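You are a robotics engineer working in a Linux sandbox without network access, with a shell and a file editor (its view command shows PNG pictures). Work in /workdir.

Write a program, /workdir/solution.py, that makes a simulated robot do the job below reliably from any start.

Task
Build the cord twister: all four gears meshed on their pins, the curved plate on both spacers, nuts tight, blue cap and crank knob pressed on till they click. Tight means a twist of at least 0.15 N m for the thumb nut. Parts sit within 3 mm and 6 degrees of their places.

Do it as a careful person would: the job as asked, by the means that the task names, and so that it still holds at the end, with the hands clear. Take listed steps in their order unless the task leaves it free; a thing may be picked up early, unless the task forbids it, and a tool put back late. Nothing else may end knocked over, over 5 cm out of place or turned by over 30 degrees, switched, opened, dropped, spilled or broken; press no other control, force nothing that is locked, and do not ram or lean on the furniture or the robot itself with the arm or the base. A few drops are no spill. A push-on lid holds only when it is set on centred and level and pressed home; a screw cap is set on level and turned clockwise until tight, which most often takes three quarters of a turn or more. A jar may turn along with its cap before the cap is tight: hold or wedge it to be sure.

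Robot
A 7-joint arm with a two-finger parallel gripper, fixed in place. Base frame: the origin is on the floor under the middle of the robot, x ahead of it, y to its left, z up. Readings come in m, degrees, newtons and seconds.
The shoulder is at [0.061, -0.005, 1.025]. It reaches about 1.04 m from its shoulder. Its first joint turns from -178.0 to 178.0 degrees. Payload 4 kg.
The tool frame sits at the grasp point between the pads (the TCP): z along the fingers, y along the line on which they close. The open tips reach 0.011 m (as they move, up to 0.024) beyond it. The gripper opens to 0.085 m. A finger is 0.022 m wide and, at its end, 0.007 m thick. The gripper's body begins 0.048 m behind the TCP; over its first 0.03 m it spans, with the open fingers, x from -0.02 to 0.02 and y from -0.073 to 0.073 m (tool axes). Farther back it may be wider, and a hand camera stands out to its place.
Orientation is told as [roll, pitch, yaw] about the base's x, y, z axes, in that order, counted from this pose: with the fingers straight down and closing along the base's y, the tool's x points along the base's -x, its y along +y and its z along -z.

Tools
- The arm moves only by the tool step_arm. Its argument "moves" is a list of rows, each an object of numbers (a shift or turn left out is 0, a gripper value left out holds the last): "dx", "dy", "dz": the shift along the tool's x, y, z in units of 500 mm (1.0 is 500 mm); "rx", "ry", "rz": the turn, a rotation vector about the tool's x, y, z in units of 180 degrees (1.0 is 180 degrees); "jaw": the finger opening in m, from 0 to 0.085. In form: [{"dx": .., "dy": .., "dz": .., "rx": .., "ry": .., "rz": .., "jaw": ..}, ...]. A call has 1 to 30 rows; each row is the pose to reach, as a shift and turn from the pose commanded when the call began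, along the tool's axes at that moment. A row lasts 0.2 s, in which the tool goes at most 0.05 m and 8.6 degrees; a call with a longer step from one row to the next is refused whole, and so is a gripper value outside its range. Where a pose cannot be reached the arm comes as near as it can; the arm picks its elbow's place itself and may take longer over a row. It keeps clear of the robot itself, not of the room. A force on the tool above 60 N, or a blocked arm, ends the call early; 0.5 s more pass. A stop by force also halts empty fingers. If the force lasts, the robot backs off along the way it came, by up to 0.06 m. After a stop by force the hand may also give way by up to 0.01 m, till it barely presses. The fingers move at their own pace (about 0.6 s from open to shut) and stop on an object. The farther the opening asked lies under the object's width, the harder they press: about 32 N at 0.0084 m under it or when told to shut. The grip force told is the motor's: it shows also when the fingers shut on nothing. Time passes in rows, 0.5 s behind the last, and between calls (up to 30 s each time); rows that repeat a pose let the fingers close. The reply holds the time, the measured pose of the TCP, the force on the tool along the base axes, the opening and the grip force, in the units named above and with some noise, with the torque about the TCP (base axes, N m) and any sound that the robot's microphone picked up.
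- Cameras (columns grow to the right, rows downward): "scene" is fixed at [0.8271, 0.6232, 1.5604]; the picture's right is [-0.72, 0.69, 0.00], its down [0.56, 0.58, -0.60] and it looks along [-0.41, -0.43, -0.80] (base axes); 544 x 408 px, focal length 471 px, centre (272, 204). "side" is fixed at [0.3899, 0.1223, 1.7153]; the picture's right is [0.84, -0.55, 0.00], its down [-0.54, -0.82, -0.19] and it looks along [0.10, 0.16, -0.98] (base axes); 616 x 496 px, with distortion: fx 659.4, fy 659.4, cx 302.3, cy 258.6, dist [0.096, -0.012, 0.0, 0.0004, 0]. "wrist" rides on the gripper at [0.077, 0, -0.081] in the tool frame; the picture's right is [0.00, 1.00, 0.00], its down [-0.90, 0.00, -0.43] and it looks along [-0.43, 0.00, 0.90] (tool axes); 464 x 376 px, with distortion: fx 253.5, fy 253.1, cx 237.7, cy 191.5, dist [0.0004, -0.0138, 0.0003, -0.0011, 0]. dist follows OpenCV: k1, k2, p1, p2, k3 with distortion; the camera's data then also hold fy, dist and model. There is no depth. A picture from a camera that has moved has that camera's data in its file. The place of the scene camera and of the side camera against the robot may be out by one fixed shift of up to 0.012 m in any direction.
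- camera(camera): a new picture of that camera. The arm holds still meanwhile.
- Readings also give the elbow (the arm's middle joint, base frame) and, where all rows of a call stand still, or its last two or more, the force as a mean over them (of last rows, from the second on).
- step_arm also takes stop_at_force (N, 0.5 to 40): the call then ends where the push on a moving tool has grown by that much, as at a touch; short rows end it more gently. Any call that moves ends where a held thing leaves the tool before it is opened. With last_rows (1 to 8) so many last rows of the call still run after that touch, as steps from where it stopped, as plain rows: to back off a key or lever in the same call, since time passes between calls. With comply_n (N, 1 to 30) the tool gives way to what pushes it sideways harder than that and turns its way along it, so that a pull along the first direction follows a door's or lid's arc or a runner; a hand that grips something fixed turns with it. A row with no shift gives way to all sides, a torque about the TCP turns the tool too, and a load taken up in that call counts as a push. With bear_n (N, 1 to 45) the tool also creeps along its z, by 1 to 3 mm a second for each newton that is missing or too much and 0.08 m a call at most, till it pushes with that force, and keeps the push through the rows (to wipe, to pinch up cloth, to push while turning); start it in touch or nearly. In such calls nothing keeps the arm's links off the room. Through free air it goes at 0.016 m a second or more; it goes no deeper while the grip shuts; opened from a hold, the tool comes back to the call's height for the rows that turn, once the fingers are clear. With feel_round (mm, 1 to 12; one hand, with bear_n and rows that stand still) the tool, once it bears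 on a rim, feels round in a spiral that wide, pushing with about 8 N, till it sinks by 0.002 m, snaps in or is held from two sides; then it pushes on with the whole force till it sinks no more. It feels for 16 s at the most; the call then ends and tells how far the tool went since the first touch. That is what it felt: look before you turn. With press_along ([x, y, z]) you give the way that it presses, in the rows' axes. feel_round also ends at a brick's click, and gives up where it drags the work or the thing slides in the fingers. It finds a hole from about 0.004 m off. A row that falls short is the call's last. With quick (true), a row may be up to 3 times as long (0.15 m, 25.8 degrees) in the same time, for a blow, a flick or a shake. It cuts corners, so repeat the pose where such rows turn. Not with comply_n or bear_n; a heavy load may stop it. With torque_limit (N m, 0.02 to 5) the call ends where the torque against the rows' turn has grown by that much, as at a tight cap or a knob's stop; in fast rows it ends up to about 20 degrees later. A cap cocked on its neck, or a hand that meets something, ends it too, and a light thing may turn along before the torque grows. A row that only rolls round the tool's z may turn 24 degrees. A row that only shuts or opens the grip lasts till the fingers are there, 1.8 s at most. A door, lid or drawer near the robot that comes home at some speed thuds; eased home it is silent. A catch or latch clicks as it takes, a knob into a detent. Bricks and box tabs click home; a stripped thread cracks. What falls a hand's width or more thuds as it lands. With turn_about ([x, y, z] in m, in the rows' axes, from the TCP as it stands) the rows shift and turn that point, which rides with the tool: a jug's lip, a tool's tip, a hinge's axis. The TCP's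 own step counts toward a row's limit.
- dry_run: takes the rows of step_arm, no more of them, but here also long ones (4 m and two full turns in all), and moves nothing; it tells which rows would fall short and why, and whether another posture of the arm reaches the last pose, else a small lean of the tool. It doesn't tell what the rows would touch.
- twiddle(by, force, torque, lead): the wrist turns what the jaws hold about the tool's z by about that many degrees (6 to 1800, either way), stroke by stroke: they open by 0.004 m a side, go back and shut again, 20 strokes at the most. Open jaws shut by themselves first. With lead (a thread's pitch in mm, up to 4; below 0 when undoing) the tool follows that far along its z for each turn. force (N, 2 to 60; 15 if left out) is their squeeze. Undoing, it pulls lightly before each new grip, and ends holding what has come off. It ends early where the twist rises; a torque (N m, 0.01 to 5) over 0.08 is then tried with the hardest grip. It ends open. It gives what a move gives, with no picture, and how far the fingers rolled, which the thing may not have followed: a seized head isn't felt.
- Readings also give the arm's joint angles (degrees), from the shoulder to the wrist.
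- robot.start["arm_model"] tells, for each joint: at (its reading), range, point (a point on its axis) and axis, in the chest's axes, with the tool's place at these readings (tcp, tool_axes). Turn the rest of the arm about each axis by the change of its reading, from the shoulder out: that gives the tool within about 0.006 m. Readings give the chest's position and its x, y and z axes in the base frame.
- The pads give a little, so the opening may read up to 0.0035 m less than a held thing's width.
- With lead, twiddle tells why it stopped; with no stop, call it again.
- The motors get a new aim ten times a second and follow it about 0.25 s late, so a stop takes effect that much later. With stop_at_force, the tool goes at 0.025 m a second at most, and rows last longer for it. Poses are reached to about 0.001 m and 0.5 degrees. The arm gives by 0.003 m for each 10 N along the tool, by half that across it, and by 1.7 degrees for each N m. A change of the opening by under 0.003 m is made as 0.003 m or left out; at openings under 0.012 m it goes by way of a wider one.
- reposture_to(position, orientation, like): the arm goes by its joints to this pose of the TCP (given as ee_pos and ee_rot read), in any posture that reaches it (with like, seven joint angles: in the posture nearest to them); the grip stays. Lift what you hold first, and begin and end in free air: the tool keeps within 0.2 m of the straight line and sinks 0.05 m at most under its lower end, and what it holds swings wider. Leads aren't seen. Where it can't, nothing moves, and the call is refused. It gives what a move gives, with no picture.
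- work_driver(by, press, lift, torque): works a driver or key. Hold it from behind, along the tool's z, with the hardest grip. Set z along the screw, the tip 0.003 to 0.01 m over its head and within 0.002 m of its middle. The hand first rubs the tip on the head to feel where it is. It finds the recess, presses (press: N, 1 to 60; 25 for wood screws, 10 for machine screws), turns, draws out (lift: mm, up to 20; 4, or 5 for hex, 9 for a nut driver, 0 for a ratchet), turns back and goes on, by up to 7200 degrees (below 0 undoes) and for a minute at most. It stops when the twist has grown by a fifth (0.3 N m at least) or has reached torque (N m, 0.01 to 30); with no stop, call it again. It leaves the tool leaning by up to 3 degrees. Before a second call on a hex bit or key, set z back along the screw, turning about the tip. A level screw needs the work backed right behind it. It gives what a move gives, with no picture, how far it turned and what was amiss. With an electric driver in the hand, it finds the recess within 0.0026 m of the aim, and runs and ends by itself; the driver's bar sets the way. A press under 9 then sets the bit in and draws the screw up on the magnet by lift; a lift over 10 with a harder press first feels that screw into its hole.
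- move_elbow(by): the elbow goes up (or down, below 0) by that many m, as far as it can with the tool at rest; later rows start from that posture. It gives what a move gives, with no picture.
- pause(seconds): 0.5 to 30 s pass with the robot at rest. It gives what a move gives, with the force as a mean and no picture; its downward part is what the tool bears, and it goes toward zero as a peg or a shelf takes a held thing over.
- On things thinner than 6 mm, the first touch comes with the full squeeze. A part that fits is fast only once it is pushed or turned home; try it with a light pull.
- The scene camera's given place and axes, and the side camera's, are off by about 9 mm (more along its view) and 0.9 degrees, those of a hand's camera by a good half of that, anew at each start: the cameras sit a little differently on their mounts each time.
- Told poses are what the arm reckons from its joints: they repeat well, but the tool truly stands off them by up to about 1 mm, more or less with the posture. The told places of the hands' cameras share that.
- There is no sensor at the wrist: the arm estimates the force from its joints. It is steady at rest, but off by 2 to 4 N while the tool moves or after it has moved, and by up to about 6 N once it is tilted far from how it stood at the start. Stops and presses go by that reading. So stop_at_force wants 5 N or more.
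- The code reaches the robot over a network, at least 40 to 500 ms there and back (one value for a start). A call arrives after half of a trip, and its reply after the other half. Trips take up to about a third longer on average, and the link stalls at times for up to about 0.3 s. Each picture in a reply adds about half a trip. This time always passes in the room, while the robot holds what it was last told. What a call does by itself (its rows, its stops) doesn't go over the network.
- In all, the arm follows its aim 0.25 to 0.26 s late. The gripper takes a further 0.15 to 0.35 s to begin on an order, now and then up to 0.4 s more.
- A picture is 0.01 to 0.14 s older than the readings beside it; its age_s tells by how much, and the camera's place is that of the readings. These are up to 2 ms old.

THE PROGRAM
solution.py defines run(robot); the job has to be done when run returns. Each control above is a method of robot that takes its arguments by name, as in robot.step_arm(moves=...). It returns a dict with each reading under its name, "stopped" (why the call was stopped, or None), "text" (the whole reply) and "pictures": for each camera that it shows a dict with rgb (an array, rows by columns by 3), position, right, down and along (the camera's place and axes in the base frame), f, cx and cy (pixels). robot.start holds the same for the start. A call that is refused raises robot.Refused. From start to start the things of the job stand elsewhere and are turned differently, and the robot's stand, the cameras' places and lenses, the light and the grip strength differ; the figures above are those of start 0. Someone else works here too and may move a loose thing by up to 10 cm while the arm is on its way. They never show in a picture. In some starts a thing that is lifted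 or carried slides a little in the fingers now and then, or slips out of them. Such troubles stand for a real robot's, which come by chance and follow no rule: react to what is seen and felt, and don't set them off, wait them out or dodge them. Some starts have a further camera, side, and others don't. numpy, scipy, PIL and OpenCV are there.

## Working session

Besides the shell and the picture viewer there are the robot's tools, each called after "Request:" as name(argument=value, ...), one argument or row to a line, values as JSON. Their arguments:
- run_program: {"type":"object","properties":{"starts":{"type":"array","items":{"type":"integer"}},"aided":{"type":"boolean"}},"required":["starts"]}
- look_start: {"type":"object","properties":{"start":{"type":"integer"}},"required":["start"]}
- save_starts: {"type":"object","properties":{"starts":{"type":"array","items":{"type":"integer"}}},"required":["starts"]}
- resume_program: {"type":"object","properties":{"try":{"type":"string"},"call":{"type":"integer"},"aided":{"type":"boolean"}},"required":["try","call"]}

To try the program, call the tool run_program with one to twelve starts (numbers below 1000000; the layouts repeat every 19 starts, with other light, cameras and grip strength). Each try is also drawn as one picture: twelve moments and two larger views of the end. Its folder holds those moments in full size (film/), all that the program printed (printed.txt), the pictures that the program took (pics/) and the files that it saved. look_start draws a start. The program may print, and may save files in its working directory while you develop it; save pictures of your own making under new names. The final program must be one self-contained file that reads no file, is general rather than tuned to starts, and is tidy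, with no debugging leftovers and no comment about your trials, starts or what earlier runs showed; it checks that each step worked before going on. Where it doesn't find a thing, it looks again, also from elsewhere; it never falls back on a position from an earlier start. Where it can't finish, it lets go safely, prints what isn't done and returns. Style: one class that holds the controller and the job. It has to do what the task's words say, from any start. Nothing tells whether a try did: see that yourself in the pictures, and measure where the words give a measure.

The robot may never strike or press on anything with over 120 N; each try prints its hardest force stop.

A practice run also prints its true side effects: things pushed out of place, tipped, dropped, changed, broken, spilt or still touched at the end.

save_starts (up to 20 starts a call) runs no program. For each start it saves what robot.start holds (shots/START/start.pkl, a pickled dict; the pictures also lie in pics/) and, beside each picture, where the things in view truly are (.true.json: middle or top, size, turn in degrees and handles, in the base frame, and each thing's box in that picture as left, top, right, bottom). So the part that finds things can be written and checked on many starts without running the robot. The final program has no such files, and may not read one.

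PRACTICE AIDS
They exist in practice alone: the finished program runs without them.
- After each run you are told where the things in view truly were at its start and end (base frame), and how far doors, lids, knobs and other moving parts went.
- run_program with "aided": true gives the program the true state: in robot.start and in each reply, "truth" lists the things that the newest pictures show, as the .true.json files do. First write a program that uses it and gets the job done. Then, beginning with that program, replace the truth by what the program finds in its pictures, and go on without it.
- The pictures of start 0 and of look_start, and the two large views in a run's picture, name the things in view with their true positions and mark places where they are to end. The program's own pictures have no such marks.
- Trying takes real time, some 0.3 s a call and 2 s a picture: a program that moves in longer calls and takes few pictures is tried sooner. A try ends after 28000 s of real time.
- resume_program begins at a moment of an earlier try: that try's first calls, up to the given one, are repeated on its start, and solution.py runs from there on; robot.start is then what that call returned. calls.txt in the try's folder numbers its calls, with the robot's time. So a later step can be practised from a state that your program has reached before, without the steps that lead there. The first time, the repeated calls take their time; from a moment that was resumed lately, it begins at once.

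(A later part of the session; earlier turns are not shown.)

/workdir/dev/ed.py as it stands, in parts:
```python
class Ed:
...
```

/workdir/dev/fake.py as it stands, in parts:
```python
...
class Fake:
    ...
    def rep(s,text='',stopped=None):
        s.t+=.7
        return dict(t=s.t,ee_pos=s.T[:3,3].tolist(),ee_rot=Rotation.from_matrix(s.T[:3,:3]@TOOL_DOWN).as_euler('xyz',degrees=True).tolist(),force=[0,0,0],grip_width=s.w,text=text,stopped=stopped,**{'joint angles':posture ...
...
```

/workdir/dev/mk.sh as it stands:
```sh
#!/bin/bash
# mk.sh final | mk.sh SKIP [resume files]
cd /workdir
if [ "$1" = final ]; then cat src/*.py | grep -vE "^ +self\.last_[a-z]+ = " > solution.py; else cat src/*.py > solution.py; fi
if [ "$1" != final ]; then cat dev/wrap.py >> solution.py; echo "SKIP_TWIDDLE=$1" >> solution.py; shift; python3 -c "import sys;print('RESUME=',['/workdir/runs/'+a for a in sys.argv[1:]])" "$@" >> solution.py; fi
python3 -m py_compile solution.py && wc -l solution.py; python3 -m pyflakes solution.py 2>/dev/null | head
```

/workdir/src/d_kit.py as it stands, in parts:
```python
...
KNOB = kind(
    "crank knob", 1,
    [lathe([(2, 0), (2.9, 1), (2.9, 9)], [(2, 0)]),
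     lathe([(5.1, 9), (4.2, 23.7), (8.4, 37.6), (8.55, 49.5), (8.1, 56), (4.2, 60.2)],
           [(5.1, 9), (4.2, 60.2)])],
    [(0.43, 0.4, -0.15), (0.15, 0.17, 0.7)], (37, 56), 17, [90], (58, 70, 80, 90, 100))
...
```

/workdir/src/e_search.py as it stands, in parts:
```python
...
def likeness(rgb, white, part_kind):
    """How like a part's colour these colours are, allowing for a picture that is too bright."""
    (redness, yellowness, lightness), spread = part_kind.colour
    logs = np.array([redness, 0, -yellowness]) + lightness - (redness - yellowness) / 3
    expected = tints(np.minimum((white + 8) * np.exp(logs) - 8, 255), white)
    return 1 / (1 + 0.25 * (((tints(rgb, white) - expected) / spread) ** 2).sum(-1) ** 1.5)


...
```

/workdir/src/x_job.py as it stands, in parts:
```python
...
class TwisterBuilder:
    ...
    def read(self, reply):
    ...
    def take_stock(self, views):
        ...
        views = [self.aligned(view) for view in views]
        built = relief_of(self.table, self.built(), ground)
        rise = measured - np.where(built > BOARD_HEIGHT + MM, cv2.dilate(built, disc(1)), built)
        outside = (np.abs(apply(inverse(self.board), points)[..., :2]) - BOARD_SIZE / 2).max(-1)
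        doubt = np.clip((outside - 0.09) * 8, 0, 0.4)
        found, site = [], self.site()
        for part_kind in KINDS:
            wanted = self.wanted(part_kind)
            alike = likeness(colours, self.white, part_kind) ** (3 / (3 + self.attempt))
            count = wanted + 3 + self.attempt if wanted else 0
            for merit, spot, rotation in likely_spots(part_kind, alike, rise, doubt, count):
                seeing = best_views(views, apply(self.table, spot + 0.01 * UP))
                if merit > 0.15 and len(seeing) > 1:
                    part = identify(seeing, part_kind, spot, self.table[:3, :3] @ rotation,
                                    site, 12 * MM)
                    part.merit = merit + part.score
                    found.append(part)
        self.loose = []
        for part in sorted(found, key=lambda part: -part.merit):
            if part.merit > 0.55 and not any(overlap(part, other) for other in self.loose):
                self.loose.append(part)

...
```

```bash
cd /workdir && cat src/x_job.py | sed -n 520,832p; cat dev/c6.py; cat src/i_spots.py
```

```text
        fits, across = [(pose, score)], pivot[:3, 1]
        level = unit(np.cross(UP, across))
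        pivot = frame(pivot[:3, 3], np.c_[level, across, np.cross(level, across)])
        slides = ([((x, 0, 0), (2, 0.5, 0.2)) for x in (-3, 0, 3)]
                  + [((0, 0, drop), (0.2, 0.5, 2)) for drop in (3, 6)])
        for (slide, sigma), tip in product(slides, (0, -10, 10)):
            start = nudged(pivot, [*slide, 0, tip, 0]) @ inverse(pivot) @ pose
            slid, score = refine_pose(views, part_kind, start, (*sigma, 1, 6, 1),
                                      (5, 3.5, 2.5, 2, 1.5, 1.5), part_kind.rough, pivot)
            fits.append((slid, score - 0.05 - 9 * farthest(part_kind, pose, slid)))
        self.last_hold = fits
        pose = max(fits, key=lambda fit: fit[1])[0]
        held.hold = inverse(hand) @ pose
        return farthest(part_kind, before, pose)

    def aim(self, place, height=0.0):
        """The tool's pose that has the held part so many millimetres over a place."""
        return shifted(place, height * MM * UP) @ inverse(self.held.hold)

    def gap(self, place):
        """How many millimetres the held part is over a place."""
        return ((self.tcp @ self.held.hold)[2, 3] - place[2, 3]) / MM

    def release(self):
        """Opens the fingers and lifts them off.  Returns the part as it was held last."""
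        part, self.held = Record(kind=self.held.kind, pose=self.tcp @ self.held.hold), None
        self.set_jaw(self.opening + RELEASE_GAP + MM)
        return part

    def set_down(self, target):
        self.travel(self.aim(target, 25))
        self.check_hold(self.look())
        self.go_freely(self.aim(target, 8), stride=10 * MM)
        self.go(self.aim(target, -0.5), stride=2 * MM, settle=1, stop_at_force=6)
        self.note(self.release())
        self.go(shifted(self.tcp, 30 * MM * UP), stride=10 * MM)

    def set_aside(self):
        """Puts the held part on a free spot of the felt."""
        self.rise(0.1)
        held, relief = self.held, self.relief()
        room = make_room(self.table, relief, self.shoulder)
        part = Record(kind=held.kind, pose=self.tcp @ held.hold)
        spots = free_spots(self.table, self.board, relief, held.kind)
        choices = []
        for tilt in held.kind.rests if spots else ():
            targets, costs = resting_targets(part, tilt, spots, room)
            costs = costs + hand_cost(targets @ inverse(held.hold),
                                      finger_points(held.width + RELEASE_GAP), room)
            choices.append((costs.min(), targets[costs.argmin()]))
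        cost, target = min(choices, key=lambda choice: choice[0], default=(np.inf, None))
        self.set_down(target if np.isfinite(cost) else held.origin)

    # ------------------------------------------------------------ fitting

    def place_for(self, slot, turned):
        """The held part's seat as it is known now, turned about its own axis."""
        return self.base @ seat_of(self.held.kind, slot, self.phase) @ spin(turned)

    def wiggle(self, reach, push, angle):
        """Presses the held part down lightly while it goes to and fro over its pin."""
        along = np.tile([0.5, 1, 0.5, -0.5, -1, -0.5], 5)[:27]
        across = np.interp(np.arange(27), [0, 6, 20, 26], [0, 0.7, -0.7, 0])
        steps = reach * np.c_[along, across, np.zeros(27)] @ turn([0, 0, angle]).T - push * UP
        self.shift(*steps, -push * UP, -push * UP)

    def check_base(self, view):
        if not (self.refit([view]) or self.refit([view], slack=4)):
            raise RuntimeError("the base isn't where it was")

    def dip(self, place):
        """Lowers the held part a little way at a place.  Tells whether it went on."""
        entry = ENTRY[self.held.kind.name]
        self.go_freely(self.aim(place, entry + 2), stride=10 * MM, settle=1)
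        self.go_freely(self.aim(place, entry - 3.7), settle=1)
        return self.gap(place) < entry - 1.9

    def feel_for_pin(self, place, attempt):
        """The place, if the held part goes onto its pin there, if need be with a wiggle."""
        if not self.dip(place):
            self.wiggle(2.2 + attempt, 0, 60 * attempt)
        return place if self.gap(place) < ENTRY[self.held.kind.name] - 1.9 else None

    def feel_for_hole(self, place, attempt):
        """The place where the held knob's peg goes in, or None.  It is lifted from dip to dip,
        for rubbing would turn the gear; the dips lie along the camera's line of sight."""
        axes = turn([0, 0, heading(self.tcp[:3, :3] @ SIGHT_LINE)])
        for along in (-0.5, -2, 1, -3.5, 2.5):
            spot = shifted(place, axes @ [along, (0, 1, -1)[attempt], 0] * MM)
            if self.dip(spot):
                return spot
            self.shift((0, 0, 6), (0, 0, 6))
        return None

    def start_on(self, slot, turned):
        """Brings the held part over its pin and a little way onto it.  Returns its seat."""
        part_kind = self.held.kind
        entry = ENTRY[part_kind.name]
        feel = self.feel_for_hole if part_kind is KNOB else self.feel_for_pin
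        self.travel(self.aim(self.place_for(slot, turned), entry + 42))
        earlier = [self.look()]
        self.check_base(*earlier)
        self.go_freely(self.aim(self.place_for(slot, turned), entry + 9), stride=20 * MM)
        for attempt in range(3):
            view = self.look()
            slide, earlier = self.check_hold(*earlier, view), []
            if slide > 4 * MM and part_kind.name in FASTENED and self.attempt < 2:
                raise RuntimeError(f"the {part_kind.name} slid in the fingers")
            self.check_base(view)
            place = self.place_for(slot, turned)
            found = feel(place, attempt)
            if found is not None:
                return found
            self.go_freely(self.aim(place, entry + 14), stride=10 * MM)
            self.go_freely(self.aim(place, entry + 9 + 3 * attempt))
        raise RuntimeError(f"the {part_kind.name} didn't find its place")

    def lower(self, place):
        """Slides the held part down its pin, past steps and other gears' teeth."""
        part_kind, gap = self.held.kind, np.inf
        for attempt, twist in enumerate((9, -9, 18, 4, -4, 13, -13)):
            self.go(self.aim(place, -0.5), stride=4 * MM, settle=1, stop_at_force=6)
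            before, gap = gap, self.gap(place)
            if gap < 1.5 or max(before, gap) < 3:
                return
            if part_kind is HOOK_GEAR and gap > 7:
                self.go_freely(self.aim(place, gap + 1.5))
                self.go_freely(self.aim(place @ spin(twist), gap + 1.5))
                self.go(self.aim(place @ spin(twist), gap - 2.5), settle=1)
                if self.gap(place) < gap - 1.2:
                    place = place @ spin(twist)
            else:
                self.wiggle(min(1.8 + 0.3 * attempt, 2.7), 1.5, 70 * attempt)
        raise RuntimeError(f"the {part_kind.name} didn't go down")

    def rest_nut(self, place):
        """Lowers the held nut till the thread bears it, and not the stud's tip."""
        wiggles = 0
        for _ in range(6):
            before = self.gap(place)
            self.shift((0, 0, -1), (0, 0, -1))
            if self.gap(place) > before - 0.4:
                if before < 6 + wiggles:
                    break
                self.wiggle(2, 0, 70 * wiggles)
                wiggles += 1

    def press(self, place):
        """Pushes the held part down step by step, till it clicks or the push is firm."""
        rest = self.reply["force"][2]
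        self.go(self.aim(place, 2), stride=2 * MM, settle=1, stop_at_force=6)
        for _ in range(14):
            push, gap = self.reply["force"][2] - rest, self.gap(place)
            if self.clicked or push > 22 or gap < -2:
                return
            if push > 9 and gap > 4:
                raise RuntimeError(f"the {self.held.kind.name} didn't go on")
            self.shift((0, 0, -1.5), (0, 0, -1.5))

    def over(self, place, height, opening):
        """The easiest pose with the fingers straight down, their tips so high over a place."""
        easy = heading(place[:3, 3] - self.shoulder) + 180
        poses = np.array([frame(place[:3, 3] + (height + tip_reach(opening)) * UP,
                                tool_axes(easy + yaw)) for yaw in (0, 30, -30, 60, -60, 90, -90)])
        room = self.room()
        return poses[np.argmin(np.minimum(hand_cost(poses, finger_points(opening), room), 9))]

    def press_from_above(self, part_kind, place):
        """Presses a part home with the shut fingers."""
        goal = self.over(place, part_kind.top + 12 * MM, 0)
        self.travel(goal, 0)
        self.go(shifted(goal, -30 * MM * UP), stride=2 * MM, stop_at_force=30)
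        self.go(shifted(goal, 20 * MM * UP), stride=15 * MM)

    def seen_at(self, part, lean):
        """Looks at a part on its pin.  Returns its fit, with its offset from its seat."""
        views = self.close_views(apply(self.seat(part), part.kind.top / 2 * UP), lean)
        self.refit(views)
        others = [other for other in self.built()[1:] if other.kind is not part.kind]
        views = [covered(view, others) for view in views]
        pose, score = max((fit_part(views, part.kind, shifted(self.seat(part), height * MM * UP),
                                    (1, 1, 2, 4, 4, 10)) for height in (0, 2, 4, 6, 8)),
                          key=lambda fit: fit[1])
        self.last_seen = views, pose, score
        return Record(kind=part.kind, pose=pose, score=score,
                      offset=(inverse(self.seat(part)) @ pose)[:3, 3] / MM)

    def height_on_pin(self, part, least, leans=(38, 28)):
        """How many millimetres a part is over its seat; infinite if none of the looks shows it
        on its pin with at least this score."""
        for lean in leans:
            seen = self.seen_at(part, lean)
            if seen.score > least and np.hypot(*seen.offset[:2]) < 3:
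                return seen.offset[2]
        return np.inf

    def tighten(self, nut, height):
        """Runs a nut down its stud from this height.  Tells whether the wrist felt it tight."""
        place = self.seat(nut)
        goal = self.over(place, (np.clip(height, 0, 6.5) + 2.5) * MM, NUT.width)
        self.travel(shifted(goal, 30 * MM * UP), NUT.width + 10 * MM)
        self.refit([self.look()])
        goal = shifted(goal, (self.seat(nut) - place)[:3, 3])
        self.go(goal, stride=10 * MM, settle=1, stop_at_force=8)
        if self.miss(goal) > 3 * MM:
            raise RuntimeError("the fingers met something beside the thumb nut")
        for _ in range(4):
            self.read(self.robot.twiddle(by=1800, force=15, torque=NUT_TORQUE, lead=1.0))
            tight = "rose to the torque" in self.reply["text"]
            if tight or self.tcp[2, 3] < place[2, 3] + tip_reach(NUT.width) + MM:
                break
        self.go(shifted(self.tcp, 30 * MM * UP), stride=10 * MM)
        return tight

    def fit(self, part_kind, slot):
        """Brings one part to its seat, by way of the felt if it has to be taken anew."""
        for _ in range(6):
            part, move = self.choose(part_kind, slot)
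            if move.way == "drag":
                self.drag(part, move)
                continue
            self.pick(part, move)
            if move.way == "fit":
                break
            self.set_down(move.target)
        else:
            raise RuntimeError(f"the {part_kind.name} couldn't be set upright")
        turned = heading((inverse(self.place_for(slot, 0)) @ move.target)[:3, 0])
        place = self.start_on(slot, turned)
        if part_kind is NUT:
            self.rest_nut(place)
        elif part_kind is CAP or part_kind is KNOB:
            self.press(place)
        else:
            self.lower(place)
        part = self.release()
        self.go(shifted(self.tcp, 30 * MM * UP), stride=10 * MM)
        if part_kind is RED_GEAR:
            self.phase = heading((inverse(self.base) @ part.pose)[:3, 0])
        self.fitted.append(Record(kind=part_kind, slot=slot))

    def finish(self, part):
        """Checks that a part is on its pin, makes it fast, and checks that it sits."""
        fastened, tight = part.kind.name in FASTENED, False
        for _ in range(5):
            fast = fastened and (tight if part.kind is NUT else self.clicked)
            height = self.height_on_pin(part, 0.25 if fast else 0.4)
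            if fast == fastened and height < (2 if part.kind is NUT else 3):
                return
            if height == np.inf or not fastened:
                self.fitted.pop()
                raise RuntimeError(f"the {part.kind.name} doesn't sit on its place")
            if part.kind is NUT:
                tight = self.tighten(part, height)
            else:
                self.press_from_above(part.kind, self.seat(part))
        raise RuntimeError(f"the {part.kind.name} didn't get fast")

    def adopt(self, part):
        """Counts a part as put on if it has come to rest on its pin after all."""
        limit = ENTRY[part.kind.name] - 2 if part.kind.name in FASTENED else 2.5
        if part.kind is not RED_GEAR and self.height_on_pin(part, 0.47, [38]) < limit:
            self.fitted.append(part)
            self.loose = [other for other in self.loose if not overlap(self.built()[-1], other)]

    def do_step(self, part_kind, slot):
        before, self.clicked = len(self.fitted), False
        for self.attempt in range(ATTEMPTS):
            try:
                if self.attempt:
                    self.recover()
                if self.attempt and len(self.fitted) == before:
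                    self.adopt(Record(kind=part_kind, slot=slot))
                if len(self.fitted) == before:
                    self.fit(part_kind, slot)
                self.finish(self.fitted[-1])
                return
            except self.troubles as trouble:
                print(f"{part_kind.name}: {trouble}")
        raise RuntimeError(f"the {part_kind.name} couldn't be fitted")

    def recover(self):
        if self.held:
            self.set_aside()
        self.rise(0.1)
        self.survey()

    def withdraw(self):
        """Sets down what is held and takes the hand clear."""
        for _ in range(0 if self.heights is None else 4):
            try:
                if self.held:
                    self.set_aside()
                self.rise(0.16)
                return
            except self.troubles as trouble:
                print(f"withdrawing: {trouble}")

    def build(self):
        try:
            self.find_the_work()
            while self.todo:
                self.do_step(*self.todo[0])
                self.todo.pop(0)
            print("The cord twister is built.")
        except self.troubles as trouble:
            names = ", ".join(part_kind.name for part_kind, _ in self.todo)
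            print(f"Not done, as {trouble}. Still to be fitted: {names}.")
        self.withdraw()


def run(robot):
    TwisterBuilder(robot).build()
exec(open('/workdir/dev/lib.py').read())
K=KNOB
for run in sys.argv[1:]:
    V=views_of(run); st=state_of(run,0); W=[v for v in V if v.l['tag']=='sweep'][:13]
    T=[t for v in W for t in v.l['truth'] or [] if t['name']==K.name]
    if not T: continue
    P=np.array(T[0]['centre'])
    table=st.table; ground=ground_of(table,st.board,st.base); points=apply(table,MAP_GRID); measured=np.nan_to_num(st.heights)
    level=np.clip(measured-MM,ground+7*MM,ground+25*MM); colours=median_map(colours_at(W,points+level[...,None]*UP))
    built=relief_of(table,[Record(kind=PINS,pose=st.base)],ground); rise=measured-np.where(built>BOARD_HEIGHT+MM,cv2.dilate(built,disc(1)),built)
    outside=(np.abs(apply(inverse(st.board),points)[...,:2])-BOARD_SIZE/2).max(-1); doubt=np.clip((outside-.09)*8,0,.4)
    q=apply(inverse(table),P); out=[]
    soft=cv2.GaussianBlur(np.nan_to_num(colours),(0,0),1.2)
    for al in (likeness(colours,st.white,K),np.fmax(likeness(colours,st.white,K),likeness(soft,st.white,K))):
        for a in (0,2,5):
            S=likely_spots(K,al**(3/(3+a)),rise,doubt,4+a); d=[np.linalg.norm((s[1]-q)[:2])*1e3 for s in S]; k=int(np.argmin(d))
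            out.append('#%d %.2f d%.0f'%(k,S[k][0],d[k]))
        out.append('|')
    print(run[-3:],*out,flush=True)


# ---------------------------------------------------------------- where parts may be

def footprint(part_kind, rotation):
    """Filters for the mean within a part's outline, and for that in a ring round it."""
    points = (part_kind.skin - part_kind.middle) @ rotation.T
    reach = int(np.abs(points[:, :2]).max() / CELL) + 9
    x, y = np.round(points[:, :2] / CELL).astype(int).T + reach
    filled = np.zeros((2 * reach + 1,) * 2, np.uint8)
    filled[y, x] = 1
    inner = cv2.erode(filled, disc(1))
    ring = cv2.dilate(filled, disc(7)) - cv2.dilate(filled, disc(2))
    return np.float32(inner / inner.sum()), np.float32(ring / ring.sum())


def likely_spots(part_kind, alike, rise, doubt, count):
    """Where this kind of part may be: (score, point in the map, rotation).  The maps tell the
    colour's likeness, the rise over all that is known, and what to take off the score."""
    raised = 0.1 + 0.9 / (1 + np.exp((4 * MM - rise) / (1.5 * MM)))
    tallest = max(part_kind.top, 2 * part_kind.radius) if part_kind.width < 20 * MM else 32 * MM
    evidence = raised * (0.15 + 0.85 * np.nan_to_num(alike))
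    evidence = np.float32(evidence * (rise < tallest + 8 * MM))
    if part_kind is KNOB:
        rotations = [turn([0, 0, yaw]) @ turn([0, 90, 0]) for yaw in range(0, 360, 15)]
    else:
        rotations = [turn([0, 0, yaw]) for yaw in range(0, 360, 4 if part_kind is PLATE else 360)]
    crowding = np.float32(0.7 * evidence + 0.3 * raised)
    scores = np.array([cv2.filter2D(evidence, -1, inner) - cv2.filter2D(crowding, -1, ring)
                       for inner, ring in (footprint(part_kind, r) for r in rotations)])
    best, score = scores.argmax(0), scores.max(0) - doubt
    spots = []
    for _ in range(count):
        at = np.unravel_index(score.argmax(), score.shape)
        spots.append((score[at], MAP_GRID[at], rotations[best[at]]))
        apart = 40 * MM if part_kind is KNOB else 1.6 * part_kind.radius
        score[np.linalg.norm(MAP_GRID - MAP_GRID[at], axis=2) < apart] = -1
    return spots


def best_views(views, point, count=3):
    """The views that show a point clear of the fingers, and from nearest."""
    margin = np.array([direction(a) for a in range(0, 360, 90)]) * 15 * MM
    seeing = [view for view in views if in_sight(view, project(view, point + margin)).all()]
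    return sorted(seeing, key=lambda view: np.linalg.norm(view.pose[:3, 3] - point))[:count]


def unrest(part_kind, pose, ground):
    """By how much a pose, given in the map's frame, sinks in, floats or would topple."""
    skin = apply(pose, part_kind.skin)
    under = np.array([ground[cells_of(skin + CELL * direction(a))] for a in range(0, 360, 90)])
    sunk, gaps = (under.min(0) - skin[:, 2]).max(), skin[:, 2] - under.max(0)
    if part_kind is PLATE:
        return max(sunk - 1.5 * MM, gaps.min() - 10 * MM, 0)
    touching = skin[gaps < max(gaps.min(), 0) + 1.2 * MM, :2]
    feet = cv2.convexHull(np.float32(touching / MM))
    over = -cv2.pointPolygonTest(feet, tuple(apply(pose, part_kind.middle)[:2] / MM), True) * MM
    return max(sunk - 1.5 * MM, gaps.min() - 1.5 * MM, 0) + np.clip(over - MM, 0, 5 * MM)


def settled(part_kind, pose):
    """The pose turned into the nearest way of resting on level ground, if one is near."""
    axis = pose[:3, 2]
    tilt = min(part_kind.rests, key=lambda rest: abs(rest - tilt_of(pose)))
    if abs(tilt - tilt_of(pose)) > 18:
        return None
    wanted = turn(tilt * direction(heading(axis) + 90)) @ UP
    pivot = frame(apply(pose, part_kind.middle))
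    return frame(pivot[:3, 3], swing(axis, wanted)) @ inverse(pivot) @ pose


def is_lying(part):
    return 90 in part.kind.rests and abs(tilt_of(part.pose) - 90) < 20


def misfit(part_kind, pose, heights):
    """How ill a pose, given in the map's frame, agrees with the measured heights.  A smooth
    round back is measured too low, nearer to the height of its outline."""
    skin = apply(pose, part_kind.skin)
    rows, columns = cells_of(skin)
    measured = heights[rows.min():rows.max() + 1, columns.min():columns.max() + 1]
    top = np.zeros_like(measured)
    np.maximum.at(top, (rows - rows.min(), columns - columns.min()), np.float32(skin[:, 2]))
    inner = cv2.erode(np.uint8(top > 0), disc(1), borderValue=0) > 0
    slack = 4 * MM if is_lying(Record(kind=part_kind, pose=pose)) else 0
    errors = np.maximum(measured - top, top - slack - measured)[inner] / MM
    errors = np.clip(np.nan_to_num(errors, nan=4), 0, 8)
    return 0.04 * max(errors.mean() - 2.5, 0) if inner.any() else 0.0


def peg_tint(views, knob):
    """How far from grey the pictures are where this pose has the knob's steel peg."""
    peg = apply(knob, np.outer(np.linspace(2, 6.5, 6), UP) * MM)
    seen = [tints(sample(view.rgb, project(view, peg)[None])[0], view.white) for view in views]
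    return np.median(np.abs(np.vstack(seen)[:, :2]).sum(1))


def identify(views, part_kind, spot, rotation, site, slack):
    """The part that may rest round a spot of the map, with its pose and how well that fits.
    The site has the map's frame (table), its ground and its measured heights."""
    reach = np.linalg.norm(MAP_GRID - spot * [1, 1, 0], axis=2) < part_kind.radius + slack
    low, high = site.ground[reach].min(), site.ground[reach].max()
    high += 8 * MM if part_kind is PLATE else 0
    place = apply(site.table, [*spot[:2], (low + high) / 2])
    rotations = attitudes(part_kind)
    if part_kind is PLATE:
        rotations = [r @ turn([0, 0, heading(rotation[:, 0]) + a])
                     for r in rotations for a in (-3, 0, 3)]
    to_map = inverse(site.table)

    def unlikelihood(pose):
        return (misfit(part_kind, to_map @ pose, site.heights)
                + min(0.02 * unrest(part_kind, to_map @ pose, site.ground) / MM, 0.2))

    found = search_poses(views, part_kind, [resting(part_kind, place, r) for r in rotations],
                         (slack, slack, (high - low) / 2 + MM))
    starts = [pose for _, pose in found if tilt_of(pose) < 1][:1]
    apart = min(17, np.degrees(4 * MM / part_kind.radius))
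    for _, pose in sorted(found[:60], key=lambda f: 0.5 * unlikelihood(f[1]) - f[0]):
        if len(starts) < 6 and all(angle_between(pose[:3, 2], p[:3, 2]) > apart for p in starts):
            starts.append(pose)
    parts = []
    for start in starts:
        fits = [(*fit_part(views, part_kind, start, FREE), 0.0)]
        level = settled(part_kind, start if tilt_of(start) < 1 else fits[0][0])
        if level is not None:
            fits.append((*fit_part(views, part_kind, level, LEVEL), 0.04))
        for pose, score, credit in fits:
            score += credit - unlikelihood(pose)
            if part_kind is KNOB:
                score -= np.clip(0.7 * (peg_tint(views, pose) - 0.25), 0, 0.3)
            if part_kind is SPACER and tilt_of(pose) > 100:
                pose = pose @ SPACER_FLIP
            parts.append(Record(kind=part_kind, pose=pose, score=score))
    return max(parts, key=lambda part: part.score)


def overlap(a, b):
    """Whether two parts would take up the same room."""
    return any(inside(q.kind.bulk, apply(inverse(q.pose) @ p.pose, p.kind.core)).mean() > 0.08
               for p, q in ((a, b), (b, a)))
```

```bash
cd /workdir && export OMP_NUM_THREADS=1 && grep -n "def likeness" -A22 src/*.py && python3 - <<'EOF'
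exec(open('/workdir/dev/ed.py').read())
with Ed('src/x_job.py') as e:
    e.rep("""            alike = likeness(colours, self.white, part_kind) ** (3 / (3 + self.attempt))
""","""            alike = likeness(colours, self.white, part_kind)
            if part_kind is KNOB:
                soft = cv2.GaussianBlur(np.nan_to_num(colours), (0, 0), 1.2)
                alike = np.fmax(alike, likeness(soft, self.white, KNOB))
            alike = alike ** (3 / (3 + self.attempt))
""")
EOF
dev/mk.sh 0; timeout 500 python3 dev/fake.py 3 | tail -15
```

```text
src/e_search.py:10:def likeness(rgb, white, part_kind):
src/e_search.py-11-    """How like a part's colour these colours are, allowing for a picture that is too bright."""
src/e_search.py-12-    (redness, yellowness, lightness), spread = part_kind.colour
src/e_search.py-13-    logs = np.array([redness, 0, -yellowness]) + lightness - (redness - yellowness) / 3
src/e_search.py-14-    expected = tints(np.minimum((white + 8) * np.exp(logs) - 8, 255), white)
src/e_search.py-15-    return 1 / (1 + 0.25 * (((tints(rgb, white) - expected) / spread) ** 2).sum(-1) ** 1.5)
src/e_search.py-16-
src/e_search.py-17-
src/e_search.py-18-def clue_maps(view, part_kind, middle, reach):
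src/e_search.py-19-    """Round a pixel: how strong the edges are in eight directions, then the colour's likeness."""
src/e_search.py-20-    size = 2 * reach + 1
src/e_search.py-21-    patch = cv2.getRectSubPix(view.rgb, (size, size), tuple(map(float, middle)))
src/e_search.py-22-    patch = cv2.GaussianBlur(patch, (0, 0), 0.7)
src/e_search.py-23-    level = cv2.GaussianBlur(patch.mean(2), (0, 0), 3) + 40
src/e_search.py-24-    gx, gy = (cv2.Sobel(patch, -1, *d) / (4 * level[..., None]) for d in ((1, 0), (0, 1)))
src/e_search.py-25-    xx, xy, yy = (gx * gx).sum(2), (gx * gy).sum(2), (gy * gy).sum(2)
src/e_search.py-26-    maps = []
src/e_search.py-27-    for a in np.arange(8) * np.pi / 8:
src/e_search.py-28-        c, s = np.cos(a), np.sin(a)
src/e_search.py-29-        across = c * c * xx + 2 * c * s * xy + s * s * yy
src/e_search.py-30-        maps.append(across / (across + 4 * (xx + yy - across) + 0.15 ** 2))
src/e_search.py-31-    maps.append(likeness(patch, view.white, part_kind))
src/e_search.py-32-    spots = np.stack(np.meshgrid(*[np.arange(size) - reach] * 2), -1) + middle
2342 solution.py
The cord twister is built.
real 20.379336833953857
```

```bash
cd /workdir && export OMP_NUM_THREADS=1 && timeout 550 python3 dev/fake.py 8 0.02 | tail -25
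```

```text
white hook gear: the hand was stopped on its way
white hook gear: the hand was stopped on its way
black spacer: the hand was stopped on its way
curved plate: the hand was stopped on its way
thumb nut: the hand was stopped on its way
blue hub cap: the hand was stopped on its way
blue hub cap: the hand was stopped on its way
crank knob: the hand was stopped on its way
crank knob: the hand was stopped on its way
The cord twister is built.
real 23.846529722213745
```

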